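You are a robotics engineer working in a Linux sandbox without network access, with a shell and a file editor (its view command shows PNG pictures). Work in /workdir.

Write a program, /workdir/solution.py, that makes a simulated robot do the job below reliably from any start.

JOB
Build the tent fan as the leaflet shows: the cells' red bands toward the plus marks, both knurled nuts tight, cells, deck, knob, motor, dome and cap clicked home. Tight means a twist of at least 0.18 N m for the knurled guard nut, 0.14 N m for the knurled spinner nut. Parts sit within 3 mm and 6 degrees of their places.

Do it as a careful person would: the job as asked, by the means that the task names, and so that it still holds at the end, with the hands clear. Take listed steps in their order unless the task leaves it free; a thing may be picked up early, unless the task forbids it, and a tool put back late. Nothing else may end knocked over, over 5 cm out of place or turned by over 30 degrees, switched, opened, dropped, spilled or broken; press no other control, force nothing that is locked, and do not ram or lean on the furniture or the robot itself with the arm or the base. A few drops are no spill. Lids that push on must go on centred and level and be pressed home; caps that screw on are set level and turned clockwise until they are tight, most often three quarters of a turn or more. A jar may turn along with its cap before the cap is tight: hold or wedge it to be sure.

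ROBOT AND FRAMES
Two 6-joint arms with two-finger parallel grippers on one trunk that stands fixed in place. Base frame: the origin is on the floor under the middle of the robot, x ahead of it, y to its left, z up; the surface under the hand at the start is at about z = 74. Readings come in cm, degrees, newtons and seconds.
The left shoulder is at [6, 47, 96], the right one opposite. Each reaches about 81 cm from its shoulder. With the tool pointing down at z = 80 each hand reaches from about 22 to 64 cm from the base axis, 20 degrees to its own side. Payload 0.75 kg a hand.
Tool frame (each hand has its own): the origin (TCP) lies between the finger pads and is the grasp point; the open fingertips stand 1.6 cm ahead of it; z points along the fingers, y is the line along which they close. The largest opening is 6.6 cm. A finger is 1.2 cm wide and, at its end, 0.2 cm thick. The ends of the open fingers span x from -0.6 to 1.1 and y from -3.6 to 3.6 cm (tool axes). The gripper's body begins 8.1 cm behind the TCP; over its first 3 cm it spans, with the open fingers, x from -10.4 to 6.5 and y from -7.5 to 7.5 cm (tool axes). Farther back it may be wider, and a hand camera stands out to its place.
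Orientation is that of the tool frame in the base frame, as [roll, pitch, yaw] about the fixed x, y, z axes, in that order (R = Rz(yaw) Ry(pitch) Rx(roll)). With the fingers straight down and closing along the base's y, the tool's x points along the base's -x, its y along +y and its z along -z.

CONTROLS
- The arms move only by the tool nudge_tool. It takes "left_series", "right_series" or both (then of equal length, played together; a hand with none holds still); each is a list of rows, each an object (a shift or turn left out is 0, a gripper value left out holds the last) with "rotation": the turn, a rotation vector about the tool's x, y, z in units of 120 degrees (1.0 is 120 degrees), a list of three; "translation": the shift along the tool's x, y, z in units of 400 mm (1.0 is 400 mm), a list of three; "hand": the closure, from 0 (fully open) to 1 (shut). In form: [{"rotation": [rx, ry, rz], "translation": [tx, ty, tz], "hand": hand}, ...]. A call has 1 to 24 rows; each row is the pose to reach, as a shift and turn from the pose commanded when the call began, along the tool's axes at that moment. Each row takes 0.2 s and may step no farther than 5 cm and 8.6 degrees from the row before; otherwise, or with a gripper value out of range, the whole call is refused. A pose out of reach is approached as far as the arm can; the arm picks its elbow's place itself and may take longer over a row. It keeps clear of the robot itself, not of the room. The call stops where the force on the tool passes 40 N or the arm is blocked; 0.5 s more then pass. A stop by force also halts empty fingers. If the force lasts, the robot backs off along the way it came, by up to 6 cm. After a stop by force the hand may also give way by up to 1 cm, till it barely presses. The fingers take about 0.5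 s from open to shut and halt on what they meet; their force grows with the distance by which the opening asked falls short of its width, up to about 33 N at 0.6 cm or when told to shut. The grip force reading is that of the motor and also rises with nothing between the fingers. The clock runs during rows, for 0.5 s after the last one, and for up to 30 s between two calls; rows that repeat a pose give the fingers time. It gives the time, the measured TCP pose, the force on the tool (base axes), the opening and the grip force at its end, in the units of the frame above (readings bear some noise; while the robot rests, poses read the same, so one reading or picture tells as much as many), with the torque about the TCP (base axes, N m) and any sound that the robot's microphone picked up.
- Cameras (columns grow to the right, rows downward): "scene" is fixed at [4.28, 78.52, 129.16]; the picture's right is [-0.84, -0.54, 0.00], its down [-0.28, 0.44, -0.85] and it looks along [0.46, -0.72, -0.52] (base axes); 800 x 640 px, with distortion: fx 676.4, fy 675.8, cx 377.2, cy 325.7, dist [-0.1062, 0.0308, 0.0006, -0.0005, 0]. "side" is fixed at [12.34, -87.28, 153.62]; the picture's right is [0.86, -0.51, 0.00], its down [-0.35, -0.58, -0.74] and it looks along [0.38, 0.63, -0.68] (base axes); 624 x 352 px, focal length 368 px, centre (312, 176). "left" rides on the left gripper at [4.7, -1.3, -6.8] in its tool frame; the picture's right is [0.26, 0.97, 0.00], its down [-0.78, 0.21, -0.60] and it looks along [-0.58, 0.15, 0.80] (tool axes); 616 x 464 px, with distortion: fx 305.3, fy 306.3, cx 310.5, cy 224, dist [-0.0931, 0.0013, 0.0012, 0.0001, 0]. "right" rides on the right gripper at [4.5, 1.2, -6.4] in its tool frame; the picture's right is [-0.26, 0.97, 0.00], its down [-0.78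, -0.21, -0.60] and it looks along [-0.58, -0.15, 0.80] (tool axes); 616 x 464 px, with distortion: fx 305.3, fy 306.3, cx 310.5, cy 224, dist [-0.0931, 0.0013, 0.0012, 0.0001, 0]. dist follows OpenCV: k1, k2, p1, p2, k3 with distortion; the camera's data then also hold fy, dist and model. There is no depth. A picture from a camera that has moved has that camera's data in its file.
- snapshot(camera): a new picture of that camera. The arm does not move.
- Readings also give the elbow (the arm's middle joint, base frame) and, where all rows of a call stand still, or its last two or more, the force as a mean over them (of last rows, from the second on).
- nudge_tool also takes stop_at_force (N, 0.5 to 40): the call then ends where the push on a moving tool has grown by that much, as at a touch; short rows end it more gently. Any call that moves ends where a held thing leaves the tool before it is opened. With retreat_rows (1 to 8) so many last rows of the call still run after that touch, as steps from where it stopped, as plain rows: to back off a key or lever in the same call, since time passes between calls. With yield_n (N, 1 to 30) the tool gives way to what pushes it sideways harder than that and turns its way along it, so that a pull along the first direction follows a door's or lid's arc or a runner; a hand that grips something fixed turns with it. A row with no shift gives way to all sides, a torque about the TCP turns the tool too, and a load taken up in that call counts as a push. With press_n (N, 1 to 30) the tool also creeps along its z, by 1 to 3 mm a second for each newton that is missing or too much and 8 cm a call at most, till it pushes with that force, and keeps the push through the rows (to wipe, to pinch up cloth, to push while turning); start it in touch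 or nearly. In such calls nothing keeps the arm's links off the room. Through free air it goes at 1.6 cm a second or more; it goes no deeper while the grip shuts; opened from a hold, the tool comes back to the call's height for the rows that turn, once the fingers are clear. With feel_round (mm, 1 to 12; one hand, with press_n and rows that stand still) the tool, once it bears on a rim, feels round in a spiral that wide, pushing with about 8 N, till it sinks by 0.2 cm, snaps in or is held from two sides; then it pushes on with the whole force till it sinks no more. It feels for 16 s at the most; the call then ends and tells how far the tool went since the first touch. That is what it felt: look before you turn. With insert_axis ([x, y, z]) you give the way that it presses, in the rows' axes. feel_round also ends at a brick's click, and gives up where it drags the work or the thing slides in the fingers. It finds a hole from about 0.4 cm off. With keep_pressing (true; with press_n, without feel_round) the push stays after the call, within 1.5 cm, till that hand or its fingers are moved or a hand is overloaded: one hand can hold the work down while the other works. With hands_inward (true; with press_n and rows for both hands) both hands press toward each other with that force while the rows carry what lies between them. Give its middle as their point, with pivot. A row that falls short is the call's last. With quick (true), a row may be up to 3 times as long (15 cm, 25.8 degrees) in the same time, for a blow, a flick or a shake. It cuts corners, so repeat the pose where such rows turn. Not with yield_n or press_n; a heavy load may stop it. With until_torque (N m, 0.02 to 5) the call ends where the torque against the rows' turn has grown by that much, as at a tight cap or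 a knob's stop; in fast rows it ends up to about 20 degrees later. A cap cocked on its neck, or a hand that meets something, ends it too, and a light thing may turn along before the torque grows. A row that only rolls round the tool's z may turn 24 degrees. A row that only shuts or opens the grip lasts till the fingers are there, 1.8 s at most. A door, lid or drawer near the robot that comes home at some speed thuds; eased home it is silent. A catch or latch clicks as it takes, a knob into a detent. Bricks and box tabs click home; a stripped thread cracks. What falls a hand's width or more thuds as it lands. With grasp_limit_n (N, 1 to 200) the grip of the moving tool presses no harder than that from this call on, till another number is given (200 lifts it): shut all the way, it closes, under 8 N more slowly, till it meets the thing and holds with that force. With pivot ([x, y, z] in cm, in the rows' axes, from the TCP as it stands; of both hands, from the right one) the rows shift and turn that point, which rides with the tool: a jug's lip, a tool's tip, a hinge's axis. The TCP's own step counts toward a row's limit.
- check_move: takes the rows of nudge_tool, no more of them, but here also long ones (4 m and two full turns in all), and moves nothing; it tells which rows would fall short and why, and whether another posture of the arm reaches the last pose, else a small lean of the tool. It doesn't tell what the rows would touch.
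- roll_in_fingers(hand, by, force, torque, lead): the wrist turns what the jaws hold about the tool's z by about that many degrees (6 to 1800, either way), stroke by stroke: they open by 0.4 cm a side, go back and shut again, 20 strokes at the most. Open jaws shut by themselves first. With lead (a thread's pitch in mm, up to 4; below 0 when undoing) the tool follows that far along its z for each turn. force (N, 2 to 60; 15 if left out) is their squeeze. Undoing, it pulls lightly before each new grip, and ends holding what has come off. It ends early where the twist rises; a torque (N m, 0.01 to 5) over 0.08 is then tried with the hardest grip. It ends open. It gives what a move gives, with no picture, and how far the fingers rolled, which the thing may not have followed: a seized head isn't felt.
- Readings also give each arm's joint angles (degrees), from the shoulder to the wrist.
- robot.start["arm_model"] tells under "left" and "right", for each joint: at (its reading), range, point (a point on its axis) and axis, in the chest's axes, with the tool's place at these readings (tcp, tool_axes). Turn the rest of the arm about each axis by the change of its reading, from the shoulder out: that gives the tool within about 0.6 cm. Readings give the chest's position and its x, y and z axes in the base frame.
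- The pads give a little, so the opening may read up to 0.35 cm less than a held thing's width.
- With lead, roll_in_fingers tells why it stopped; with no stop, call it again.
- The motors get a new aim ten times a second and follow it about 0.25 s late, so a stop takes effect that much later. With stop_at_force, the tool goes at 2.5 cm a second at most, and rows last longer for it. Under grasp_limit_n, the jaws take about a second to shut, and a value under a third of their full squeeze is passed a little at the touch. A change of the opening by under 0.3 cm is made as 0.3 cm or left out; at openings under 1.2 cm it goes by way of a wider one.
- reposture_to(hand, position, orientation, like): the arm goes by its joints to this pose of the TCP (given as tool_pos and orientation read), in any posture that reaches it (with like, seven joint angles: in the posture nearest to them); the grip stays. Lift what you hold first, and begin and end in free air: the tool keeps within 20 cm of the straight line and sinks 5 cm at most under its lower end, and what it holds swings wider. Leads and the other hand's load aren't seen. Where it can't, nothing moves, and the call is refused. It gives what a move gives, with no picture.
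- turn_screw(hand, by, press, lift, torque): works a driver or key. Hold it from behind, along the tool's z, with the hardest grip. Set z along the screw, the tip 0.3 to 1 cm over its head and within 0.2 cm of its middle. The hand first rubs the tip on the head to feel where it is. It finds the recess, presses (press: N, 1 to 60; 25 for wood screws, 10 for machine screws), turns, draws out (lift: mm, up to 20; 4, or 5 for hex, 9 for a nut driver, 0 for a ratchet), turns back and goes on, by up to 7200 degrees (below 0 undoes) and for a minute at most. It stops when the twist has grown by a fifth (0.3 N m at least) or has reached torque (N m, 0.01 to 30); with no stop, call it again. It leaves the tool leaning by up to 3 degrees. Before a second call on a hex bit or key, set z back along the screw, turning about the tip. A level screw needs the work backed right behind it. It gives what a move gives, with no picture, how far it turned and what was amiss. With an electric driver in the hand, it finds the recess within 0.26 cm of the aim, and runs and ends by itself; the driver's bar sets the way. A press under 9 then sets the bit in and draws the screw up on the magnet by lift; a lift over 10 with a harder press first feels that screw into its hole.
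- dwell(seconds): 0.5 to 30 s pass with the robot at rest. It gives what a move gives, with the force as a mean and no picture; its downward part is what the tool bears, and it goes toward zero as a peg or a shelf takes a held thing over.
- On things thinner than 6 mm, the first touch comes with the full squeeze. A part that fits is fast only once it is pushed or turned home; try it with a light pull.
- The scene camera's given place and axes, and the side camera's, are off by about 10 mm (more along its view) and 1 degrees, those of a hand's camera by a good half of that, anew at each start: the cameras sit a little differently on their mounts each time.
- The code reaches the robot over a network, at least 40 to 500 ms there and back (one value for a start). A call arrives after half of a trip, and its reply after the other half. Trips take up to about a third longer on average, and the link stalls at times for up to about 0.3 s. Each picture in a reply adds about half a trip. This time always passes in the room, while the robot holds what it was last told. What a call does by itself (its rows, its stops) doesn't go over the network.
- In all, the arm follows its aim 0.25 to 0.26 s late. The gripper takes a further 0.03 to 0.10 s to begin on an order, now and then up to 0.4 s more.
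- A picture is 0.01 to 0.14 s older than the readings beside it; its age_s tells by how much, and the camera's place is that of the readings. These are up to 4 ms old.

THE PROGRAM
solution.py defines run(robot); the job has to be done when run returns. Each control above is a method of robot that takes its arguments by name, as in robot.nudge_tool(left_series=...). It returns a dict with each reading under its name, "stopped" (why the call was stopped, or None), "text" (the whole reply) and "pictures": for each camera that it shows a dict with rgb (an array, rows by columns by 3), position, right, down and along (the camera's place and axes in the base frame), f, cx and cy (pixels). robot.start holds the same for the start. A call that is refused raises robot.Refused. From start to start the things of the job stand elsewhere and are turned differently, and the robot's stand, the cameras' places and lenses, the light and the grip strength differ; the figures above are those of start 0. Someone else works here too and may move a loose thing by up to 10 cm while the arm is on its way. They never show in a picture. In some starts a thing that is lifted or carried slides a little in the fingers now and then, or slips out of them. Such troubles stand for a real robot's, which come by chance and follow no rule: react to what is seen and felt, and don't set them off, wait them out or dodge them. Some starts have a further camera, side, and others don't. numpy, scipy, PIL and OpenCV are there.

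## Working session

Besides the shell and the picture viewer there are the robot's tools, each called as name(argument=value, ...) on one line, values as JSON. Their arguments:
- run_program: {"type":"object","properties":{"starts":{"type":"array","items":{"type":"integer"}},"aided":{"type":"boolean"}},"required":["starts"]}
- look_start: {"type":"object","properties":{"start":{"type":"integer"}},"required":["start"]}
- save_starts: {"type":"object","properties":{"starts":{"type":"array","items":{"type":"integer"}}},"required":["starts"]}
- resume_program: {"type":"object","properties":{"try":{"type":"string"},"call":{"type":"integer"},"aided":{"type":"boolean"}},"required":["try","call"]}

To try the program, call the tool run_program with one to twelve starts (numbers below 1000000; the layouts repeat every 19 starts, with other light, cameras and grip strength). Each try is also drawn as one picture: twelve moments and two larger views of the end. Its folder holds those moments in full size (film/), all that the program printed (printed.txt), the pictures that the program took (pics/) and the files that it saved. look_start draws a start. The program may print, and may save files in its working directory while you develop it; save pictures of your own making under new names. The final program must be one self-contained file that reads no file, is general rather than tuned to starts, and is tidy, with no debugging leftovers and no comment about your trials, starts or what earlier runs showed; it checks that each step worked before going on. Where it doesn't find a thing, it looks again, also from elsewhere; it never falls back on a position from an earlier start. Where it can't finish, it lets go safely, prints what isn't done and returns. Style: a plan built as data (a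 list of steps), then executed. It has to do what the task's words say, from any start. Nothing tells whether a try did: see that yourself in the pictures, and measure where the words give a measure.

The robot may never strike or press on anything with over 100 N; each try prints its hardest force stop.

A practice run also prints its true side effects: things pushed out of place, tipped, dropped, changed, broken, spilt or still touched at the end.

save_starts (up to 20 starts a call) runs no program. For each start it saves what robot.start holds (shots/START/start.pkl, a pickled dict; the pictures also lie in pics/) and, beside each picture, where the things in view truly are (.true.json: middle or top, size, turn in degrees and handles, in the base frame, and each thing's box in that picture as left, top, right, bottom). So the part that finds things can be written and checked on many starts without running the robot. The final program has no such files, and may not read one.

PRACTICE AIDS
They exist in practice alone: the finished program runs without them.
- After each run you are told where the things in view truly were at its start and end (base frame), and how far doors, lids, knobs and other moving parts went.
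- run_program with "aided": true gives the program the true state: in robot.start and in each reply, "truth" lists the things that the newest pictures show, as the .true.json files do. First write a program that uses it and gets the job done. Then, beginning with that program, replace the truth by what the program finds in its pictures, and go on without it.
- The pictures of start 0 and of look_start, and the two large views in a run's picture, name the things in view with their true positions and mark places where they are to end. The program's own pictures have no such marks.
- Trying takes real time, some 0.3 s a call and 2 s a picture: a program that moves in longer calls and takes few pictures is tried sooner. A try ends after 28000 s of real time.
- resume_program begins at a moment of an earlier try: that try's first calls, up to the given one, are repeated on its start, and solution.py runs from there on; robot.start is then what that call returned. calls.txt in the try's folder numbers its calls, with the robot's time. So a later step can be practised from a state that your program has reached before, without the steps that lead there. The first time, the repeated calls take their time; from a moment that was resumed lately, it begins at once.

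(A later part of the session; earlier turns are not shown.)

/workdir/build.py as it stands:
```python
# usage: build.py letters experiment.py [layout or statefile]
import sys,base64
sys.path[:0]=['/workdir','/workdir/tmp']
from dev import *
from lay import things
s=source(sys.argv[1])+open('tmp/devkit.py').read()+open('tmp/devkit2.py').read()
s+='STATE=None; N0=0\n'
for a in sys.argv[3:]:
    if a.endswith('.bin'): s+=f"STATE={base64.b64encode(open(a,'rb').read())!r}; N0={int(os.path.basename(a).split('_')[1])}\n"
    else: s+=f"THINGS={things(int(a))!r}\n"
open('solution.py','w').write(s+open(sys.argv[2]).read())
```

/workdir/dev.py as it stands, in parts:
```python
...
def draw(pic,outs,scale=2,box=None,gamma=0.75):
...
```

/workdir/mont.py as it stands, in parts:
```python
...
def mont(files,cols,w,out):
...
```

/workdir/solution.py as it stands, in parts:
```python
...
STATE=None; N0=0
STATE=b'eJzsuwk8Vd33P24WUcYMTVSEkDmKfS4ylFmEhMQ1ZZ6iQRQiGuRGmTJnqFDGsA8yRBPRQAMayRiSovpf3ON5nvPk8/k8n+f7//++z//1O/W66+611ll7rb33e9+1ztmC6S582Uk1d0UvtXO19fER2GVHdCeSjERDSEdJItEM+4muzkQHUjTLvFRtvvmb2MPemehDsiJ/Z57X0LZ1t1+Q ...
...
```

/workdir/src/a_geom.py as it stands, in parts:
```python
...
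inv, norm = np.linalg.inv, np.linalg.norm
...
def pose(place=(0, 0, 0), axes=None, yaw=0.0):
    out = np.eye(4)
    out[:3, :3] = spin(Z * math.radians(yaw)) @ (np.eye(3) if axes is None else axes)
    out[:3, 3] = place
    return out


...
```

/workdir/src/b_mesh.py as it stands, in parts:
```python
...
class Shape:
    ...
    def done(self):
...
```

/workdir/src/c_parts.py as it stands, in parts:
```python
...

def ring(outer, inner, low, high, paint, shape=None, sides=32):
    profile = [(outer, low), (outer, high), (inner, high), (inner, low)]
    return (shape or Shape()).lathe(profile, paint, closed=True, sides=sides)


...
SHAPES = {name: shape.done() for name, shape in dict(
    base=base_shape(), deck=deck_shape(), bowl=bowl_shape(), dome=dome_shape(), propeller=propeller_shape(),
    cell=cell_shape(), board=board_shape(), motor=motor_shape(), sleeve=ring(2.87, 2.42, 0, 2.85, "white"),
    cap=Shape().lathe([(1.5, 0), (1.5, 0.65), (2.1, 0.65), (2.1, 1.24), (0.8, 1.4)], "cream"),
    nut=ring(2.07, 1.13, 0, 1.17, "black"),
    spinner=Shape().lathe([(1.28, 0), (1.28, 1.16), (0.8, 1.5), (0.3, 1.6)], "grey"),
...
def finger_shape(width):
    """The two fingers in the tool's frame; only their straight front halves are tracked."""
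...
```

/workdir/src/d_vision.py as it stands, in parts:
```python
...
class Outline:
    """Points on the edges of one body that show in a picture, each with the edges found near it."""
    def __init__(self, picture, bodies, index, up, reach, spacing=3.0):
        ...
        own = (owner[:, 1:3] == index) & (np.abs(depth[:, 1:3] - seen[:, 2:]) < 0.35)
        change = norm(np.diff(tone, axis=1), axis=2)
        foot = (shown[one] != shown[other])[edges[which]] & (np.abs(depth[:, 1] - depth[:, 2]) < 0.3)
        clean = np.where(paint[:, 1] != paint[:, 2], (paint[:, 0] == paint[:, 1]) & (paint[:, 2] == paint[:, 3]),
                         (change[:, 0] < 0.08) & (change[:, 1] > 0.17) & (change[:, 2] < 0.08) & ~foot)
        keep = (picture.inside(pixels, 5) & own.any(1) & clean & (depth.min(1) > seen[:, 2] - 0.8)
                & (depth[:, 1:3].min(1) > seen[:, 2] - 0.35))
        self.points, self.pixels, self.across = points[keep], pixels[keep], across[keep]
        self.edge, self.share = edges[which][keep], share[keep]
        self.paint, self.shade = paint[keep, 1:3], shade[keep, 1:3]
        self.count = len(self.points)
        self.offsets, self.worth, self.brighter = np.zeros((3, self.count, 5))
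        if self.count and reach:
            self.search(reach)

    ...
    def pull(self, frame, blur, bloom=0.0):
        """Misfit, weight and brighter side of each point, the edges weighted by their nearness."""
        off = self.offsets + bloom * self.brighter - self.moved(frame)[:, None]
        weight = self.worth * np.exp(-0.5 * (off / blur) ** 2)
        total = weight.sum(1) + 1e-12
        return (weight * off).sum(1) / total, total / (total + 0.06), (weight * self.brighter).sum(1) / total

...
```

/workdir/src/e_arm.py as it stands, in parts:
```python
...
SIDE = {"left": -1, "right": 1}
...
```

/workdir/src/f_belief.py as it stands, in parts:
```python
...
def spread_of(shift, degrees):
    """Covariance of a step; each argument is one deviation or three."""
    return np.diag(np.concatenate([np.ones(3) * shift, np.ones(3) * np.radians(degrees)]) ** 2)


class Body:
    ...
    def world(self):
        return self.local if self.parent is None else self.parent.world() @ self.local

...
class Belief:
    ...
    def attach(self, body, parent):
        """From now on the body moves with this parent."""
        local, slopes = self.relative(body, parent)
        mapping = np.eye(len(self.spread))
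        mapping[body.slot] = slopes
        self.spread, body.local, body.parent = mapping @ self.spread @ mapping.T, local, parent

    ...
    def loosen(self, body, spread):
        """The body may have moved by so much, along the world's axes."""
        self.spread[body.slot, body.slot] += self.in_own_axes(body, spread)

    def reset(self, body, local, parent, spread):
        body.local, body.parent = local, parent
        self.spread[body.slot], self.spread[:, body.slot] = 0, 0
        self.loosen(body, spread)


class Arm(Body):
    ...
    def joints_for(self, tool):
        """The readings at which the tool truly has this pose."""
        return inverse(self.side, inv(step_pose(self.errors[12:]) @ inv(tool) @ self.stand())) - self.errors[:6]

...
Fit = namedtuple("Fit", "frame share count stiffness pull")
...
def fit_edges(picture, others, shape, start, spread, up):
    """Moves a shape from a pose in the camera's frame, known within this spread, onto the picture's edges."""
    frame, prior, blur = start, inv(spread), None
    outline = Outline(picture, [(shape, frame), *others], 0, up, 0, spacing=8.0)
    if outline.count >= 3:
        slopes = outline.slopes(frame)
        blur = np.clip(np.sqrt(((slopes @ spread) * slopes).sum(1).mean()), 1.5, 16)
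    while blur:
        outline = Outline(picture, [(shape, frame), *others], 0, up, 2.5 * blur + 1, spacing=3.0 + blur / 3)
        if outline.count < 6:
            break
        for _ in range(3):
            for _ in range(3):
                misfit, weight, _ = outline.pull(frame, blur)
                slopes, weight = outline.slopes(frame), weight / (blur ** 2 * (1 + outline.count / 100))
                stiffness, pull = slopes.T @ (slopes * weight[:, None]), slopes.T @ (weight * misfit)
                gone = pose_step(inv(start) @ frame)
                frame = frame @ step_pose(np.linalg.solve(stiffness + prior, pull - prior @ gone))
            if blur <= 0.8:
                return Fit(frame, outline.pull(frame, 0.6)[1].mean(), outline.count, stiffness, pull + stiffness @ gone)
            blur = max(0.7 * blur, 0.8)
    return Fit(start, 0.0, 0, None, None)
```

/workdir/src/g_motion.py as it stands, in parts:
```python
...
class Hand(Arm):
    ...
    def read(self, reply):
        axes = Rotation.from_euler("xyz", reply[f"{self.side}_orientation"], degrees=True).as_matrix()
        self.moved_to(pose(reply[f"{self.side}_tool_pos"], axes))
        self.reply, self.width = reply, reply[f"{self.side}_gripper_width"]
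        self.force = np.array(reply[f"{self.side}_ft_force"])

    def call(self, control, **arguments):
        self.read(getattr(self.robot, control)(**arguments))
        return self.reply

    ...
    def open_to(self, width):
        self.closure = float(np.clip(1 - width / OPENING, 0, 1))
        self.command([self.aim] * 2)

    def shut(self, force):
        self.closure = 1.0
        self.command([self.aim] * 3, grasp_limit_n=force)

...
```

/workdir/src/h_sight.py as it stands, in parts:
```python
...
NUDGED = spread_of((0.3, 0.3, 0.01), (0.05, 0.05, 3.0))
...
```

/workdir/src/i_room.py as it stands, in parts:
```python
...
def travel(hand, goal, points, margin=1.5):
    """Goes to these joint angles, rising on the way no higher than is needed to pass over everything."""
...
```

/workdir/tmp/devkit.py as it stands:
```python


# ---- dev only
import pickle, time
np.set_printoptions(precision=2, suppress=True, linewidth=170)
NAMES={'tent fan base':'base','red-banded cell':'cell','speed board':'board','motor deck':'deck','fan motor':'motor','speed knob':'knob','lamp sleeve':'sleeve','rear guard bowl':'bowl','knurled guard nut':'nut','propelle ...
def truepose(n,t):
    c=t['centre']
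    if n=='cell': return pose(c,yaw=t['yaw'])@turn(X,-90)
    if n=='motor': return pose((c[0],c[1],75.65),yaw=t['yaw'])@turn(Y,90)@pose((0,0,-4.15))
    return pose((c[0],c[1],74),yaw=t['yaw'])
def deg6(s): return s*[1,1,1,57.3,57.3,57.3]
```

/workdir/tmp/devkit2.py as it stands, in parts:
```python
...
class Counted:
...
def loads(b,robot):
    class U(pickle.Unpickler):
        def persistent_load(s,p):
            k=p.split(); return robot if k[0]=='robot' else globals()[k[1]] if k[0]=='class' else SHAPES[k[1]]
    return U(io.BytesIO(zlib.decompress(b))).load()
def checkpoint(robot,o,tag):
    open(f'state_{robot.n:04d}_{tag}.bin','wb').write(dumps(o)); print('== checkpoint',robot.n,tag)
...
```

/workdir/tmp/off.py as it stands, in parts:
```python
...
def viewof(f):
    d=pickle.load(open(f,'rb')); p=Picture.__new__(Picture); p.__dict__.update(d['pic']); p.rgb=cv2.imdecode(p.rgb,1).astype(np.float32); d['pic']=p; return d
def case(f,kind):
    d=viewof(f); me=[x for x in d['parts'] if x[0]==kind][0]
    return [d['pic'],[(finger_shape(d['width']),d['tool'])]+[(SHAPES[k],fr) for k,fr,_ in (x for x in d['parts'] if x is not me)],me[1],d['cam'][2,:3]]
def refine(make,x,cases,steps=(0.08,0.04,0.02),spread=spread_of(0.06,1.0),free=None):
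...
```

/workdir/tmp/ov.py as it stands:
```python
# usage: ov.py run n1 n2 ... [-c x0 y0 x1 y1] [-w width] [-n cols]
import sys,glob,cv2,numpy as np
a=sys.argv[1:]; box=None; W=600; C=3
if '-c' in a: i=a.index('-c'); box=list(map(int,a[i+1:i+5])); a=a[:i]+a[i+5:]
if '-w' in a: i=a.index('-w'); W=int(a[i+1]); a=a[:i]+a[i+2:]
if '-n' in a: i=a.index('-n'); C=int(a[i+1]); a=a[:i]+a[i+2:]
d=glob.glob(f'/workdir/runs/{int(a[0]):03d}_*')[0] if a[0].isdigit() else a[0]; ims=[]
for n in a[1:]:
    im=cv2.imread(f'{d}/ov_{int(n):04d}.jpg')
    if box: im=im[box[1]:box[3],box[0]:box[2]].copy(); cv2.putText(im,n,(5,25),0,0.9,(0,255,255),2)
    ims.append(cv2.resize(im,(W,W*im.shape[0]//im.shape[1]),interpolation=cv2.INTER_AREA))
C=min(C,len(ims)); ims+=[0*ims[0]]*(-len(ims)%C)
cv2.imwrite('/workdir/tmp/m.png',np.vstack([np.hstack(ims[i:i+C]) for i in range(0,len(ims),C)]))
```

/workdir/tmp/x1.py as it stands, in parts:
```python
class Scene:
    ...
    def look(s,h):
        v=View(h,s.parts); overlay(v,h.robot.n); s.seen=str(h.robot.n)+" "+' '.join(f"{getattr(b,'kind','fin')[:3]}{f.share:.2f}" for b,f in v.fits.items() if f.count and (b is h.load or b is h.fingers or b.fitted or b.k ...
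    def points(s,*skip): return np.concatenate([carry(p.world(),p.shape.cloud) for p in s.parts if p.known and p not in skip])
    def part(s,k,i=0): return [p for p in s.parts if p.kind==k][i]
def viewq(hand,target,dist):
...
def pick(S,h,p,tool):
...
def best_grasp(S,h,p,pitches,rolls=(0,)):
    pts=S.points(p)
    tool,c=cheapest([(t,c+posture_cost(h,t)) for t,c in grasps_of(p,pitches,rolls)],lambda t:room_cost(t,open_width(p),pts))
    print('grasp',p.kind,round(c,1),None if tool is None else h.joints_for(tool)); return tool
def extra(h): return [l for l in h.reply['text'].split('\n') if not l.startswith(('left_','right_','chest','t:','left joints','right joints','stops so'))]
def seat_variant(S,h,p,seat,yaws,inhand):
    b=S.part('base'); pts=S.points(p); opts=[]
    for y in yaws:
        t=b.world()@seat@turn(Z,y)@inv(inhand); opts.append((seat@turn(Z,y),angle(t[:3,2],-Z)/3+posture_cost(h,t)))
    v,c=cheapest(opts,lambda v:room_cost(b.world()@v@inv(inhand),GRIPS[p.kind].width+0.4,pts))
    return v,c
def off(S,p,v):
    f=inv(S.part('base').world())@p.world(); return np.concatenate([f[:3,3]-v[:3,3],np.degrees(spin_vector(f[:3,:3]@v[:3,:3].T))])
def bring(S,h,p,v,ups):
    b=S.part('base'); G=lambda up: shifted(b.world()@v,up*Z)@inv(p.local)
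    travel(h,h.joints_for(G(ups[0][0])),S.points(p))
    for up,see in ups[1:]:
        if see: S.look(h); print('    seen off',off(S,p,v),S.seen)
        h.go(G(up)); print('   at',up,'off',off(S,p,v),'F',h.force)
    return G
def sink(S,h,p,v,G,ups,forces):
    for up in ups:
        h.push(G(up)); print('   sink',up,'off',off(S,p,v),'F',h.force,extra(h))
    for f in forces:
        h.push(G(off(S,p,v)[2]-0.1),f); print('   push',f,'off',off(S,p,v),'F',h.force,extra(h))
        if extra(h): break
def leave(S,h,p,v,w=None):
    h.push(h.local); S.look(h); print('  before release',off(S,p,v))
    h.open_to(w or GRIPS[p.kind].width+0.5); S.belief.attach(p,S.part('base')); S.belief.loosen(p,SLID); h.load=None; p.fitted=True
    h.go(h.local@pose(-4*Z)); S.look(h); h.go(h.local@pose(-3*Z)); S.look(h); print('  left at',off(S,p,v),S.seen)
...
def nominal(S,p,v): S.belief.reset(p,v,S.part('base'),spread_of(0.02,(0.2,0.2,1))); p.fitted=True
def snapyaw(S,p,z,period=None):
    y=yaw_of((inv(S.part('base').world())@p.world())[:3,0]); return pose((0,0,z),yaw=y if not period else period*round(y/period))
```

resume_program(try="019_start12", call=407)

```text
start 12: the program ran to its end; ended at 525 s after 103 calls; force stops 0; side effects: none; picture: runs/020_start12/film.png
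truly, at the start (base frame, cm): tent fan base middle [41.9, -2.1, 75.5], turned -8.0 degrees; speed board middle [27.6, 18.7, 75.6], turned 25.0 degrees; lamp sleeve middle [31.7, 44.8, 75.4], turned -116.0 degrees; rear guard bowl middle [63.4, 43.5, 75.9], turned 95.0 degrees; propeller middle [44.6, -26.0, 75.2], turned 155.0 degrees; red-banded cell middle [27.5, 32.3, 74.9], turned -159.0 degrees; red-banded cell middle [30.6, 9.3, 74.9], turned -69.0 degrees; red-banded cell middle [41.1, 24.6, 74.9], turned -31.0 degrees; red-banded cell middle [38.9, 10.3, 74.9], turned 61.0 degrees; motor deck middle [55.8, 14.0, 74.9], turned 1.0 degrees; speed knob middle [52.3, 2.4, 74.7], turned 171.0 degrees; fan motor middle [53.6, 27.2, 75.6], turned -31.0 degrees; knurled guard nut middle [56.5, -6.5, 74.6], turned 51.0 degrees; knurled spinner nut middle [32.5, -28.1, 74.8], turned -92.0 degrees; domed guard middle [45.6, -47.0, 76.1], turned 147.0 degrees; hub cap middle [60.3, -18.8, 74.7], turned -172.0 degrees
truly, at the end (base frame, cm): tent fan base middle [45.7, 39.4, 75.5], turned 20.0 degrees; lamp sleeve middle [45.8, 39.4, 78.8], turned -84.0 degrees; rear guard bowl middle [67.4, 38.3, 75.9], turned 95.0 degrees; propeller middle [44.6, -26.0, 75.2], turned 155.0 degrees; motor deck middle [45.7, 39.4, 77.5], turned 20.0 degrees; speed knob middle [51.2, 36.7, 78.2], turned -102.0 degrees; fan motor middle [45.7, 39.4, 81.6], turned -71.0 degrees; knurled guard nut middle [33.0, 2.2, 74.6], turned 43.0 degrees; knurled spinner nut middle [32.5, -28.1, 74.8], turned -92.0 degrees; domed guard middle [45.6, -47.0, 76.1], turned 147.0 degrees; hub cap middle [60.3, -18.8, 74.7], turned -172.0 degrees
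0.01  0.84  0.02 -0.1  -0.1 ] F [-1.3 -1.2  2.7] []
   sink 0.6 off [ 0.08 -0.01  0.57  0.11 -0.07 -0.1 ] F [-0.4  0.8  2.7] []
   sink 0.4 off [ 0.08 -0.02  0.39  0.11 -0.06 -0.11] F [-0.6  1.   3.4] []
   sink 0.2 off [ 0.06  0.02  0.23  0.11 -0.06 -0.11] F [0.3 0.5 3.1] []
   sink 0.0 off [ 0.08 -0.01  0.19  0.11 -0.06 -0.11] F [-1.   1.4  5.1] []
   push 5 off [ 0.11 -0.    0.16  0.06 -0.27 -0.12] F [-2.8  1.1 14.2] []
  before release [ 0.09 -0.01  0.17  0.03 -0.18 -0.06]
  left at [ 0.05 -0.02  0.34  0.44  0.38 -0.13] 443 fin0.83 dec0.85 mot0.80 sle0.85 kno0.83
== checkpoint 443 sleevein
grasp bowl 4.9 [10.3  58.93 47.38  1.4  73.74  0.32]
  width 0.0
  inhand [-0.09  0.04  0.06  0.21  0.33  0.3 ] 456 fin0.41 bow0.06
0.17533994024228955
    seen off [ 0.07  0.04  7.12 -0.18 -0.53  0.24] 458 fin0.49 bow0.06 dec0.90 mot0.85 sle0.78 kno0.90
   at 5.8 off [-0.13  0.04  5.76  0.07  0.19  0.07] F [ 0.8 -0.6  2.2]
    seen off [-0.11  0.03  5.76  0.05  0.18  0.02] 460 fin0.49 bow0.04 dec0.82 mot0.85 sle0.87 kno0.83
   at 4 off [ 0.07 -0.04  4.03 -0.18 -0.35 -0.18] F [ 1.8 -0.5  2.4]
    seen off [ 0.07 -0.05  4.02 -0.18 -0.28 -0.22] 462 fin0.49 bow0.06 dec0.89 bas0.87 mot0.81 sle0.91 kno0.87
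   at 2.6 off [ 0.05  0.06  2.63  0.31 -0.02 -0.01] F [ 1.1 -0.9  2.1]
    seen off [ 0.06  0.06  2.64  0.28 -0.02 -0.04] 464 fin0.44 bow0.06 dec0.89 bas0.85 mot0.76 sle0.91
   at 2.0 off [-0.06 -0.12  1.94 -0.14  0.29  0.04] F [ 0.6 -0.6  2. ]
== checkpoint 465 bowl
   sink 1.7 off [-0.02 -0.01  1.72  0.01 -0.03  0.22] F [ 1.1 -0.1  2.1] []
   sink 1.4 off [-0.09  0.05  1.4   0.05  0.06  0.21] F [ 0.7 -0.4  2. ] []
   sink 1.1 off [-0.05  0.02  1.09  0.05  0.06  0.11] F [1.5 0.1 2.3] []
   sink 0.8 off [-0.11  0.02  0.74  0.04  0.07  0.09] F [-0.3  0.6  2.1] []
   sink 0.5 off [-0.06  0.    0.55 -0.01 -0.02  0.08] F [1.6 0.2 2.4] []
   sink 0.25 off [-0.11  0.02  0.26 -0.01 -0.02  0.17] F [ 0.2 -0.8  2.7] []
   sink 0.0 off [-0.1   0.03 -0.01 -0.02 -0.01  0.17] F [ 0.8 -0.7  1.8] []
   push 3 off [-0.29  0.19 -0.45  0.16  0.12  0.15] F [-2.   0.5  0.7] []
  before release [-0.33  0.24 -0.54  0.19  0.3   0.04]
  left at [-0.39  0.27 -0.72 -0.01  0.14  0.06] 480 fin0.79 dec0.92 bow0.05 mot0.81 sle0.69 kno0.87
== checkpoint 480 bowlin
483 fin0.75
485 fin0.82
move nut 3.6821611266897447 [38.8  55.69 63.56 -2.34 31.32  5.88]
  width 3.99
  inhand [ 0.01 -0.01  0.12 -0.12 -0.44  1.92] 498 fin0.52 nut0.75
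placed [ 0.16 -0.01 -0.01 -0.43 -0.29 -0.67]
== checkpoint 510 nutover
```

```bash
cd /workdir && head -20 runs/020_start12/printed.txt; ls runs/020_start12/ | grep ov_ | tr '\n' ' '; ./py tmp/ov.py 20 423 438 443 446 456 498 -w 520 -c 150 0 1050 750
```

```text
grasp sleeve 0.4 [  4.25  13.77 140.21   1.4   26.07   8.17]
  width 5.7
  inhand [ 0.11 -0.16  0.08  0.21 -0.4  -0.08] 420 fin0.84 sle0.70 dec0.87 bas0.81 mot0.75
1.4472620072516975
    seen off [0.   0.2  9.35 0.73 0.74 0.38] 422 fin0.82 sle0.72 dec0.88 mot0.77 kno0.80
   at 7 off [ 0.01 -0.06  7.03 -0.23  0.08  0.41] F [ 0.4 -1.3  2.5]
    seen off [ 0.06 -0.07  7.04 -0.21  0.05  0.21] 424 fin0.81 sle0.72 dec0.90 mot0.57 kno0.78
   at 4 off [ 0.12  0.07  3.95  0.18  0.   -0.29] F [0.8 1.  1.8]
    seen off [ 0.15  0.08  3.94  0.25 -0.04 -0.44] 426 fin0.82 sle0.68 dec0.91 mot0.58 kno0.77
   at 2.2 off [-0.04 -0.    2.28 -0.17 -0.29  0.08] F [1.3 0.1 1.3]
    seen off [-0.01 -0.02  2.25 -0.19 -0.19  0.09] 428 fin0.83 sle0.66 dec0.94 mot0.70 kno0.83
   at 1.3 off [-0.14  0.06  1.17  0.21  0.35  0.22] F [-0.3 -0.8  1.5]
   sink 1.0 off [ 0.08 -0.01  1.02  0.05 -0.2  -0.09] F [-0.5  0.7  1.7] []
   sink 0.8 off [ 0.06  0.01  0.84  0.02 -0.1  -0.1 ] F [-1.3 -1.2  2.7] []
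   sink 0.6 off [ 0.08 -0.01  0.57  0.11 -0.07 -0.1 ] F [-0.4  0.8  2.7] []
   sink 0.4 off [ 0.08 -0.02  0.39  0.11 -0.06 -0.11] F [-0.6  1.   3.4] []
   sink 0.2 off [ 0.06  0.02  0.23  0.11 -0.06 -0.11] F [0.3 0.5 3.1] []
   sink 0.0 off [ 0.08 -0.01  0.19  0.11 -0.06 -0.11] F [-1.   1.4  5.1] []
   push 5 off [ 0.11 -0.    0.16  0.06 -0.27 -0.12] F [-2.8  1.1 14.2] []
  before release [ 0.09 -0.01  0.17  0.03 -0.18 -0.06]
ov_0410.jpg ov_0412.jpg ov_0416.jpg ov_0418.jpg ov_0420.jpg ov_0422.jpg ov_0424.jpg ov_0426.jpg ov_0428.jpg ov_0438.jpg ov_0441.jpg ov_0443.jpg ov_0446.jpg ov_0448.jpg ov_0452.jpg ov_0454.jpg ov_0456.jpg ov_0458.jpg ov_0460.jpg ov_0462.jpg ov_0464.jpg ov_0475.jpg ov_0478.jpg ov_0480.jpg ov_0483.jpg ov_0485.jpg ov_0488.jpg ov_0490.jpg ov_0494.jpg ov_0496.jpg ov_0498.jpg ov_0500.jpg ov_0502.jpg ov_0506.jpg ov_0509.jpg [ WARN:0@0.010] global loadsave.cpp:275 findDecoder imread_('/workdir/runs/020_start12/ov_0423.jpg'): can't open/read file: check file path/integrity
Traceback (most recent call last):
  File "/workdir/tmp/ov.py", line 10, in <module>
    if box: im=im[box[1]:box[3],box[0]:box[2]].copy(); cv2.putText(im,n,(5,25),0,0.9,(0,255,255),2)
               ~~^^^^^^^^^^^^^^^^^^^^^^^^^^^^^
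TypeError: 'NoneType' object is not subscriptable
```

```bash
cd /workdir && ./py tmp/ov.py 20 428 443 446 456 498 496 -w 480 -c 150 0 1050 750
```

```text
(no output)
```

View /workdir/tmp/m.png

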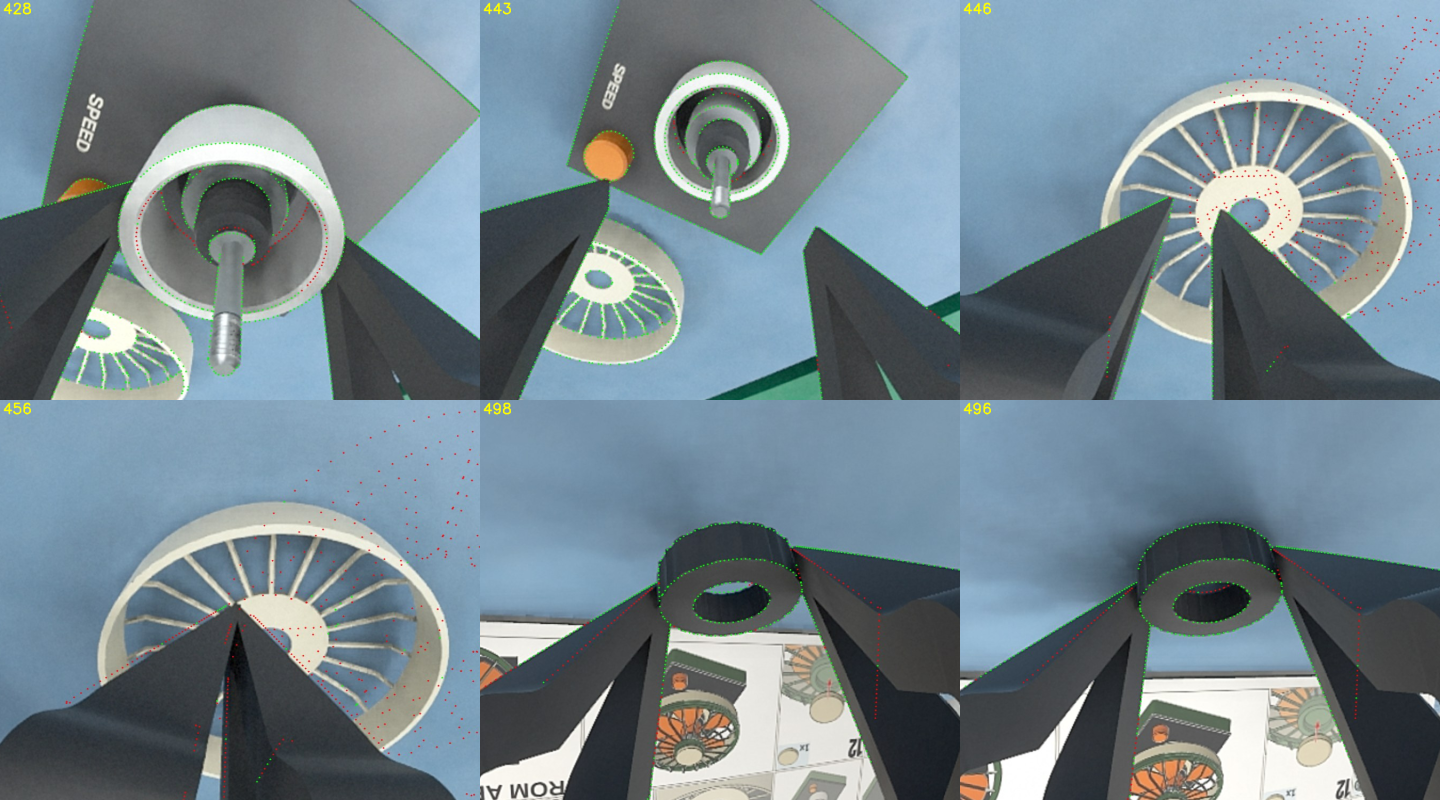

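```bash
cd /workdir && python3 - <<'EOF'
f='src/f_belief.py'; s=open(f).read()
s=s.replace('''                return Fit(frame, outline.pull(frame, 0.6)[1].mean(), outline.count, stiffness, pull + stiffness @ gone)''','''                share = np.average(outline.pull(frame, 0.6)[1], weights=outline.clearness)
                return Fit(frame, share, outline.count, stiffness, pull + stiffness @ gone)''')
open(f,'w').write(s)
f='src/d_vision.py'; s=open(f).read()
s=s.replace('''        self.count = len(self.points)
''','''        self.count, self.clearness = len(self.points), np.where(self.paint[:, 0] == self.paint[:, 1], 0.25, 1.0)
''').replace('''        self.edge, self.share = edges[which][keep], share[keep]
''','')
open(f,'w').write(s)
EOF
cat > tmp/t.py <<'EOF'
exec(open('/workdir/tmp/off.py').read())
R='runs/020_start12/view_%04d.pkl'
cases=[case(R%n,'sleeve') for n in (410,412,416,420,424,428,438,441,443,460)]
make=lambda x: ring(x[0],x[1],0,x[2],'white')
x=refine(make,[2.87,2.42,2.85],cases,steps=(0.06,0.03,0.015),spread=spread_of(0.1,1))
ims=[]
for c in cases[2:10:2]:
    sh=make(x).done(); o=Outline(c[0],[(sh,c[2])]+c[1],0,c[3],3); ims.append(draw(c[0],[(o,c[2])],3,8))
mont(ims,4,380,'tmp/m.png')
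for n in (410,456,496,498):
    d=viewof(R%n); print(n,fit_edges(d['pic'],[(SHAPES[k],f) for k,f,_ in d['parts']],finger_shape(d['width']),d['tool'],spread_of(0.03,0.3),d['cam'][2,:3]).share)
EOF
./py tmp/t.py
```

```text
[2.87 2.42 2.85] [0.82 0.76 0.72 0.78 0.8  0.72 0.76 0.79 0.85 0.89]
[2.93 2.42 2.85] [0.87 0.79 0.76 0.81 0.82 0.75 0.81 0.84 0.86 0.91]
[2.93 2.42 2.85] [0.87 0.79 0.76 0.8  0.82 0.74 0.81 0.84 0.87 0.91]
[2.93 2.42 2.85] [0.87 0.79 0.76 0.8  0.82 0.74 0.81 0.84 0.87 0.92]
410 0.8618617614092023
456 0.46288811595311735
496 0.7333018749961914
498 0.6671945719650184
```

View /workdir/tmp/m.png

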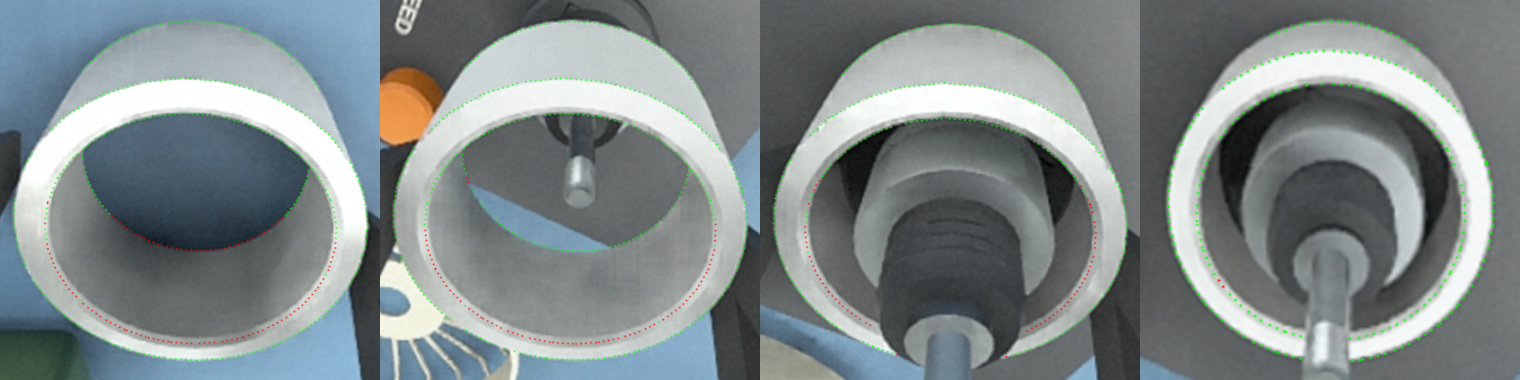

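```bash
cd /workdir && python3 - <<'EOF'
f='src/c_parts.py'; s=open(f).read()
s=s.replace('''def ring(outer, inner, low, high, paint, shape=None, sides=32):
    profile = [(outer, low), (outer, high), (inner, high), (inner, low)]
''','''def ring(outer, inner, low, high, paint, shape=None, sides=32, bevel=0.0):
    bore = [(inner + bevel, high), (inner, high - bevel), (inner, low + bevel), (inner + bevel, low)]
    profile = [(outer, low), (outer, high)] + (bore if bevel else bore[1:3])
''')
open(f,'w').write(s)
EOF
cat > tmp/t.py <<'EOF'
exec(open('/workdir/tmp/off.py').read())
R='runs/020_start12/view_%04d.pkl'
cases=[case(R%n,'sleeve') for n in (410,412,416,420,424,428,438,441,443,460)]
make=lambda x: ring(x[0],x[1],0,x[2],'white',bevel=x[3])
x=refine(make,[2.92,2.42,2.9,0.1],cases,steps=(0.04,0.02,0.015),spread=spread_of(0.1,1))
print(np.array([(inv(viewof(R%n)['cam'])@np.eye(4))[0,0]*0+(viewof(R%n)['cam']@c[2])[2,3] for n,c in zip((410,412,416,420,424,428,438,441,443,460),cases)]))
cases=[case(R%n,'nut') for n in (488,490,494,496,498,502,506,509)]
make=lambda x: ring(x[0],x[1],0,x[2],'black',bevel=x[3])
x=refine(make,[2.07,1.13,1.17,0.05],cases,steps=(0.04,0.02,0.015),spread=spread_of(0.1,1))
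EOF
./py tmp/t.py
```

```text
[2.92 2.42 2.9  0.1 ] [0.89 0.83 0.8  0.88 0.9  0.8  0.86 0.9  0.92 0.9 ]
[2.96 2.42 2.9  0.1 ] [0.9  0.85 0.83 0.89 0.91 0.81 0.88 0.92 0.93 0.91]
[2.96 2.42 2.9  0.1 ] [0.91 0.84 0.82 0.89 0.9  0.81 0.88 0.92 0.93 0.92]
[2.96 2.42 2.9  0.1 ] [0.91 0.85 0.82 0.89 0.9  0.82 0.88 0.93 0.93 0.92]
[73.73 73.73 73.79 76.76 84.09 79.31 77.24 77.18 77.14 77.24]
[2.07 1.13 1.17 0.05] [0.87 0.83 0.75 0.67 0.71 0.7  0.64 0.85]
[2.11 1.13 1.17 0.05] [0.87 0.83 0.76 0.7  0.72 0.72 0.65 0.85]
[2.11 1.13 1.17 0.05] [0.87 0.83 0.76 0.7  0.73 0.72 0.65 0.85]
[2.11 1.13 1.17 0.05] [0.88 0.84 0.77 0.69 0.72 0.72 0.66 0.86]
```

```bash
cd /workdir && sed -i 's/sleeve=ring(2.87, 2.42, 0, 2.85, "white"),/\n    sleeve=ring(2.92, 2.39, 0, 2.87, "white", bevel=0.1),/; s/nut=ring(2.07, 1.13, 0, 1.17, "black")/nut=ring(2.09, 1.12, 0, 1.17, "black", bevel=0.05)/' src/c_parts.py && sed -i 's/ $//' src/c_parts.py && cat > tmp/x1b.py <<'EOF'
def run(robot):
    robot=Counted(robot,N0); S=loads(base64.b64decode(STATE),robot); L,R=S.hands['left'],S.hands['right']
    nominal(S,S.part('sleeve'),pose((0,0,3.4)))
    p=S.part('bowl'); p.fitted=False; S.belief.reset(p,pose((67.4,38.3,74),yaw=95),None,NUDGED)
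    travel(L,viewq(L,p.world()[:3,3],25),S.points()); S.look(L); print(S.seen)
    t=best_grasp(S,L,p,[0]); pick(S,L,p,t)
    v,c=seat_variant(S,L,p,pose((0,0,6.4)),range(0,360,15),p.local); print(c)
    G=bring(S,L,p,v,[(7,0),(5.8,1),(4,1),(2.6,1),(2.0,1)]); checkpoint(robot,S,'bowl')
    sink(S,L,p,v,G,[1.7,1.4,1.1,0.8,0.5,0.25,0.0],[])
    leave(S,L,p,v,1.6); checkpoint(robot,S,'bowlin')
    p=S.part('nut'); t=best_grasp(S,L,p,[0]); pick(S,L,p,t)
    v,c=seat_variant(S,L,p,pose((0,0,6.66)),range(0,360,15),p.local); print(c)
    G=bring(S,L,p,v,[(7,0),(5.5,1),(3.5,1),(2.2,1),(1.7,1)]); checkpoint(robot,S,'nut')
    sink(S,L,p,v,G,[1.5,1.3,1.1,0.9,0.7,0.5],[]); S.look(L); print(off(S,p,v),S.seen)
EOF
cat tmp/x1.py tmp/x1b.py > tmp/x.py; ./py build.py abcdefghij tmp/x.py runs/020_start12/state_0510*.bin
```

```text
(no output)
```

resume_program(try="020_start12", call=510)

```text
start 12: the program ran to its end; ended at 592 s after 67 calls; force stops 0; side effects: tf nut is still touched; picture: runs/021_start12/film.png
truly, at the start (base frame, cm): tent fan base middle [41.9, -2.1, 75.5], turned -8.0 degrees; speed board middle [27.6, 18.7, 75.6], turned 25.0 degrees; lamp sleeve middle [31.7, 44.8, 75.4], turned -116.0 degrees; rear guard bowl middle [63.4, 43.5, 75.9], turned 95.0 degrees; propeller middle [44.6, -26.0, 75.2], turned 155.0 degrees; red-banded cell middle [27.5, 32.3, 74.9], turned -159.0 degrees; red-banded cell middle [30.6, 9.3, 74.9], turned -69.0 degrees; red-banded cell middle [41.1, 24.6, 74.9], turned -31.0 degrees; red-banded cell middle [38.9, 10.3, 74.9], turned 61.0 degrees; motor deck middle [55.8, 14.0, 74.9], turned 1.0 degrees; speed knob middle [52.3, 2.4, 74.7], turned 171.0 degrees; fan motor middle [53.6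, 27.2, 75.6], turned -31.0 degrees; knurled guard nut middle [56.5, -6.5, 74.6], turned 51.0 degrees; knurled spinner nut middle [32.5, -28.1, 74.8], turned -92.0 degrees; domed guard middle [45.6, -47.0, 76.1], turned 147.0 degrees; hub cap middle [60.3, -18.8, 74.7], turned -172.0 degrees
truly, at the end (base frame, cm): tent fan base middle [45.7, 39.4, 75.5], turned 20.0 degrees; lamp sleeve middle [45.7, 39.4, 78.8], turned -84.0 degrees; rear guard bowl middle [45.6, 39.4, 82.3], turned 65.0 degrees; propeller middle [44.6, -26.0, 75.2], turned 155.0 degrees; motor deck middle [45.7, 39.4, 77.5], turned 20.0 degrees; speed knob middle [51.2, 36.7, 78.2], turned -102.0 degrees; fan motor middle [45.7, 39.4, 81.6], turned -71.0 degrees; knurled guard nut middle [45.7, 39.4, 81.9], turned 93.0 degrees; knurled spinner nut middle [32.5, -28.1, 74.8], turned -92.0 degrees; domed guard middle [45.6, -47.0, 76.1], turned 147.0 degrees; hub cap middle [60.3, -18.8, 74.7], turned -172.0 degrees
 sle0.90
   at 4 off [-0.05  0.01  4.05  0.22  0.09 -0.  ] F [0.9 0.  2.3]
    seen off [-0.03 -0.01  4.04  0.19  0.08 -0.16] 531 fin0.86 bow0.88 dec0.85 mot0.79 sle0.88
   at 2.6 off [ 0.   -0.16  2.65 -0.28 -0.09  0.04] F [ 1.3 -0.1  2.6]
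    seen off [ 0.04 -0.14  2.66 -0.26 -0.14  0.13] 533 fin0.86 bow0.88 dec0.84 mot0.72 sle0.77
   at 2.0 off [ 0.08  0.04  1.97  0.14 -0.1  -0.01] F [ 0.7 -0.5  2.4]
== checkpoint 534 bowl
   sink 1.7 off [-0.04  0.08  1.62  0.07  0.03 -0.23] F [-0.9 -1.7  2.2] []
   sink 1.4 off [-0.05  0.1   1.3   0.06  0.04 -0.24] F [0.4 0.4 2.1] []
   sink 1.1 off [-0.05  0.09  1.01  0.06  0.04 -0.25] F [ 1.4 -0.1  1. ] []
   sink 0.8 off [-0.04  0.09  0.73  0.06  0.05 -0.26] F [0.1 0.9 2.3] []
   sink 0.5 off [-0.07  0.09  0.47  0.05  0.05 -0.27] F [ 0.9 -0.1  3.5] []
   sink 0.25 off [-0.08  0.09  0.2  -0.05  0.08 -0.28] F [0.7 0.1 2.3] []
   sink 0.0 off [-0.04  0.09  0.06 -0.07 -0.02 -0.29] F [1.4 0.2 2.3] []
  before release [-0.03  0.08  0.04 -0.07  0.07 -0.34]
  left at [-0.04  0.07  0.03 -0.19 -0.07 -0.4 ] 548 fin0.88 dec0.82 bow0.91 mot0.83 sle0.93 kno0.83
== checkpoint 548 bowlin
grasp nut 0.0 [58.59 49.44 70.98  0.75 59.34 -1.82]
  width 4.02
  inhand [ 0.03  0.01  0.13  0.34  0.38 -0.51] 561 fin0.91 nut0.76
4.446234035516775
    seen off [-0.17 -0.19  6.75 -0.81  0.02 -0.06] 563 fin0.90 nut0.77 dec0.89 bow0.92 mot0.90
   at 5.5 off [-0.15 -0.02  5.53 -0.15  0.4   0.11] F [ 0.6 -0.3  1.7]
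    seen off [-0.14 -0.01  5.5  -0.16  0.39  0.29] 565 fin0.90 nut0.73 dec0.93 bow0.92 mot0.69
   at 3.5 off [ 0.07  0.    3.42 -0.07  0.13  0.14] F [ 1.3 -0.8  1.9]
    seen off [0.03 0.01 3.41 0.1  0.19 0.1 ] 567 fin0.89 nut0.76 dec0.93 bow0.90 mot0.74
   at 2.2 off [0.06 0.07 2.27 0.1  0.01 0.1 ] F [ 0.7 -0.3  1.8]
    seen off [ 0.06  0.07  2.29  0.18 -0.04 -0.12] 569 fin0.89 nut0.70 dec0.91 bow0.89 mot0.75
   at 1.7 off [0.07 0.01 1.71 0.1  0.   0.34] F [ 0.8 -0.7  2.3]
== checkpoint 570 nut
   sink 1.5 off [-0.05  0.03  1.51  0.01  0.06  0.04] F [ 1.5 -0.1  2.3] []
   sink 1.3 off [-0.02  0.    1.32  0.01  0.07  0.03] F [1.1 0.3 3. ] []
   sink 1.1 off [-0.01  0.01  1.13 -0.04 -0.02  0.02] F [1.  0.6 2.9] []
   sink 0.9 off [ 0.01  0.01  0.84 -0.04 -0.01  0.01] F [1.3 0.3 2.6] []
   sink 0.7 off [ 0.02 -0.01  0.68 -0.05 -0.01  0.01] F [0.1 0.3 2.8] []
   sink 0.5 off [ 0.01  0.03  0.57 -0.05 -0.    0.  ] F [1.8 0.4 7.4] ['heard: pop']
[ 0.02  0.04  0.6  -0.13  0.03  0.07] 577 fin0.83 nut0.70 dec0.93 bow0.90 mot0.78 sle0.93 kno0.83
```

```bash
cd /workdir && cat >> tmp/x1.py <<'EOF'
def roll(h,deg,**k):
    n=int(abs(deg)/k.pop('per',20))+1
    r=h.call('nudge_tool',**{h.side+'_series':[dict(rotation=[0,0,deg*(i+1)/n/120],translation=[0,0,0],hand=h.closure) for i in range(n)]},**k)
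    h.aim=h.aim+SIDE[h.side]*deg*np.eye(6)[5]
    if r['stopped']: h.aim=h.q-h.lag
    return r
EOF
cat > tmp/x1b.py <<'EOF'
def run(robot):
    robot=Counted(robot,N0); S=loads(base64.b64decode(STATE),robot); L,R=S.hands['left'],S.hands['right']
    nominal(S,S.part('bowl'),snapyaw(S,S.part('bowl'),6.4))
    p=S.part('nut'); t=best_grasp(S,L,p,[0])@pose((0.3,0,0)); pick(S,L,p,t)
    v=min([pose((0,0,6.66),yaw=a) for a in range(0,360,10)],key=lambda v:abs(L.joints_for(S.part('base').world()@v@inv(p.local))[5]-150))
    G=bring(S,L,p,v,[(7,0),(5.5,1),(3.5,1),(2.2,1),(1.7,1)])
    sink(S,L,p,v,G,[1.4,1.1,0.9,0.7,0.5],[]); S.look(L); print(off(S,p,v),S.seen); checkpoint(robot,S,'nut')
    T=lambda: print(robot.n,'q6 %.1f'%L.q[5],'z %.2f'%off(S,p,v)[2],'F',L.force,'T',L.reply['left_ft_torque'],'w',L.width,L.reply['stopped'],extra(L))
    for stroke in range(4):
        for k in range(5):
            r=roll(L,60,press_n=5,until_torque=0.15); T()
            if r['stopped']: break
        if r['stopped']: break
        L.open_to(5.2); S.belief.attach(p,S.part('base')); L.load=None; S.belief.loosen(p,spread_of(0.1,1)); T(); roll(L,-300); S.look(L); print(off(S,p,v),S.seen,S.part('base').world()[:2,:]); L.shut(25); S.belief.attach(p,L); T()
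    checkpoint(robot,S,'snug'); S.look(L); print(S.part('base').world()[:2,:],S.seen)
EOF
cat tmp/x1.py tmp/x1b.py > tmp/x.py; ./py build.py abcdefghij tmp/x.py runs/021_start12/state_0548*.bin
```

```text
(no output)
```

resume_program(try="021_start12", call=548)

```text
start 12: the program ran to its end; ended at 661 s after 67 calls; force stops 0; side effects: tf rear is still touched; tf nut is still touched; picture: runs/022_start12/film.png
truly, at the start (base frame, cm): tent fan base middle [41.9, -2.1, 75.5], turned -8.0 degrees; speed board middle [27.6, 18.7, 75.6], turned 25.0 degrees; lamp sleeve middle [31.7, 44.8, 75.4], turned -116.0 degrees; rear guard bowl middle [63.4, 43.5, 75.9], turned 95.0 degrees; propeller middle [44.6, -26.0, 75.2], turned 155.0 degrees; red-banded cell middle [27.5, 32.3, 74.9], turned -159.0 degrees; red-banded cell middle [30.6, 9.3, 74.9], turned -69.0 degrees; red-banded cell middle [41.1, 24.6, 74.9], turned -31.0 degrees; red-banded cell middle [38.9, 10.3, 74.9], turned 61.0 degrees; motor deck middle [55.8, 14.0, 74.9], turned 1.0 degrees; speed knob middle [52.3, 2.4, 74.7], turned 171.0 degrees; fan motor middle [53.6, 27.2, 75.6], turned -31.0 degrees; knurled guard nut middle [56.5, -6.5, 74.6], turned 51.0 degrees; knurled spinner nut middle [32.5, -28.1, 74.8], turned -92.0 degrees; domed guard middle [45.6, -47.0, 76.1], turned 147.0 degrees; hub cap middle [60.3, -18.8, 74.7], turned -172.0 degrees
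truly, at the end (base frame, cm): tent fan base middle [45.7, 39.4, 75.5], turned 20.0 degrees; lamp sleeve middle [45.7, 39.4, 78.8], turned -84.0 degrees; rear guard bowl middle [45.8, 39.4, 82.4], turned -26.0 degrees; propeller middle [44.6, -26.0, 75.2], turned 155.0 degrees; motor deck middle [45.7, 39.4, 77.5], turned 20.0 degrees; speed knob middle [51.2, 36.7, 78.2], turned -102.0 degrees; fan motor middle [45.8, 39.4, 81.7], turned -69.0 degrees; knurled guard nut middle [45.8, 39.4, 81.7], turned 139.0 degrees; knurled spinner nut middle [32.5, -28.1, 74.8], turned -92.0 degrees; domed guard middle [45.6, -47.0, 76.1], turned 147.0 degrees; hub cap middle [60.3, -18.8, 74.7], turned -172.0 degrees

584 q6 -144.5 z 0.55 F [ 1.1  0.6 -0.4] T [-0.04, 0.12, 0.07] w 5.19 None ['heard: snap']
[ 0.04 -0.    0.56 -0.66 -0.16 61.48] 586 fin0.86 dec0.90 bow0.86 mot0.79 sle0.82 kno0.86 [[ 0.94 -0.35 -0.01 45.72]
 [ 0.35  0.94  0.   39.33]]
587 q6 154.4 z 0.56 F [0.2 0.8 5.5] T [0.18, 0.03, -0.02] w 3.99 None []
588 q6 95.0 z 0.58 F [-2.6  0.7  9.4] T [0.13, 0.12, 0.03] w 3.99 None ['heard: pop']
589 q6 35.0 z 0.63 F [-1.8  0.4  9. ] T [0.06, -0.01, -0.04] w 3.99 None []
590 q6 -25.0 z 0.66 F [-0.6 -0.9  5.8] T [0.07, -0.17, -0.01] w 3.99 None []
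591 q6 -85.1 z 0.64 F [-2.1 -0.6  7.1] T [0.08, -0.19, -0.02] w 3.99 None []
592 q6 -144.5 z 0.60 F [-3.1  0.3  9. ] T [0.0, -0.01, 0.1] w 3.99 None []
593 q6 -144.2 z 0.61 F [ 1.4 -0.3  0.7] T [-0.05, 0.19, 0.01] w 5.19 None []
[  0.     0.05   0.53  -0.83   0.22 122.12] 595 fin0.84 dec0.77 bow0.84 mot0.77 sle0.70 kno0.85 [[ 0.91 -0.42 -0.01 45.55]
 [ 0.42  0.91  0.   38.95]]
596 q6 154.2 z 0.53 F [ 1.9 -0.7  6.4] T [0.12, 0.14, -0.07] w 3.99 None []
597 q6 95.7 z 0.56 F [-0.6  0.   8.9] T [0.11, 0.1, 0.11] w 3.99 None []
598 q6 35.3 z 0.59 F [ 0.4 -0.6  6.2] T [0.05, 0.19, 0.05] w 3.99 None []
599 q6 -23.7 z 0.57 F [-2.3 -1.1  6.7] T [-0.05, -0.03, 0.19] w 3.99 None []
600 q6 -84.4 z 0.59 F [-0.7 -1.   8.3] T [0.04, 0.22, 0.11] w 3.99 None []
601 q6 -144.4 z 0.58 F [-2.3 -1.1  5.2] T [-0.05, 0.02, 0.16] w 3.99 None []
602 q6 -144.2 z 0.59 F [ 0.7 -0.9  3.1] T [0.0, 0.2, 0.02] w 5.13 None []
[   0.12   -0.09    0.46    1.94   -0.16 -176.05] 604 fin0.87 dec0.58 bow0.84 mot0.78 sle0.46 kno0.77 [[ 0.93 -0.37 -0.01 45.65]
 [ 0.37  0.93  0.   39.2 ]]
605 q6 154.5 z 0.46 F [-3.1  0.4  5.3] T [-0.04, -0.23, -0.01] w 4.05 None []
606 q6 95.2 z 0.48 F [-2.2  0.6  7.9] T [-0.02, 0.2, 0.06] w 4.02 None []
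607 q6 35.3 z 0.46 F [-0.1 -0.1  9.8] T [0.06, 0.11, 0.1] w 4.02 None []
608 q6 -24.2 z 0.48 F [-1.1  0.   6.9] T [-0.02, 0.08, 0.15] w 4.02 None []
609 q6 -84.2 z 0.47 F [-1.6 -0.4  8.4] T [0.05, 0.11, 0.09] w 4.02 None []
610 q6 -144.3 z 0.48 F [-3.  -0.8  6.3] T [-0.01, 0.13, 0.17] w 4.02 None []
611 q6 -144.3 z 0.48 F [0.8 0.5 3.5] T [0.0, 0.16, 0.06] w 5.16 None []
[   0.13   -0.08    0.41    0.98   -0.45 -114.97] 613 fin0.85 dec0.76 bow0.85 mot0.76 sle0.41 kno0.85 [[ 0.94 -0.34 -0.01 45.74]
 [ 0.34  0.94  0.   39.35]]
614 q6 154.5 z 0.41 F [-2.4  0.3  5.8] T [-0.04, -0.22, 0.01] w 4.08 None []
== checkpoint 614 snug
[[ 0.94 -0.34 -0.   45.68]
 [ 0.34  0.94  0.   39.4 ]] 615 fin0.87 dec0.88 bow0.83 mot0.75 sle0.71 kno0.85
```

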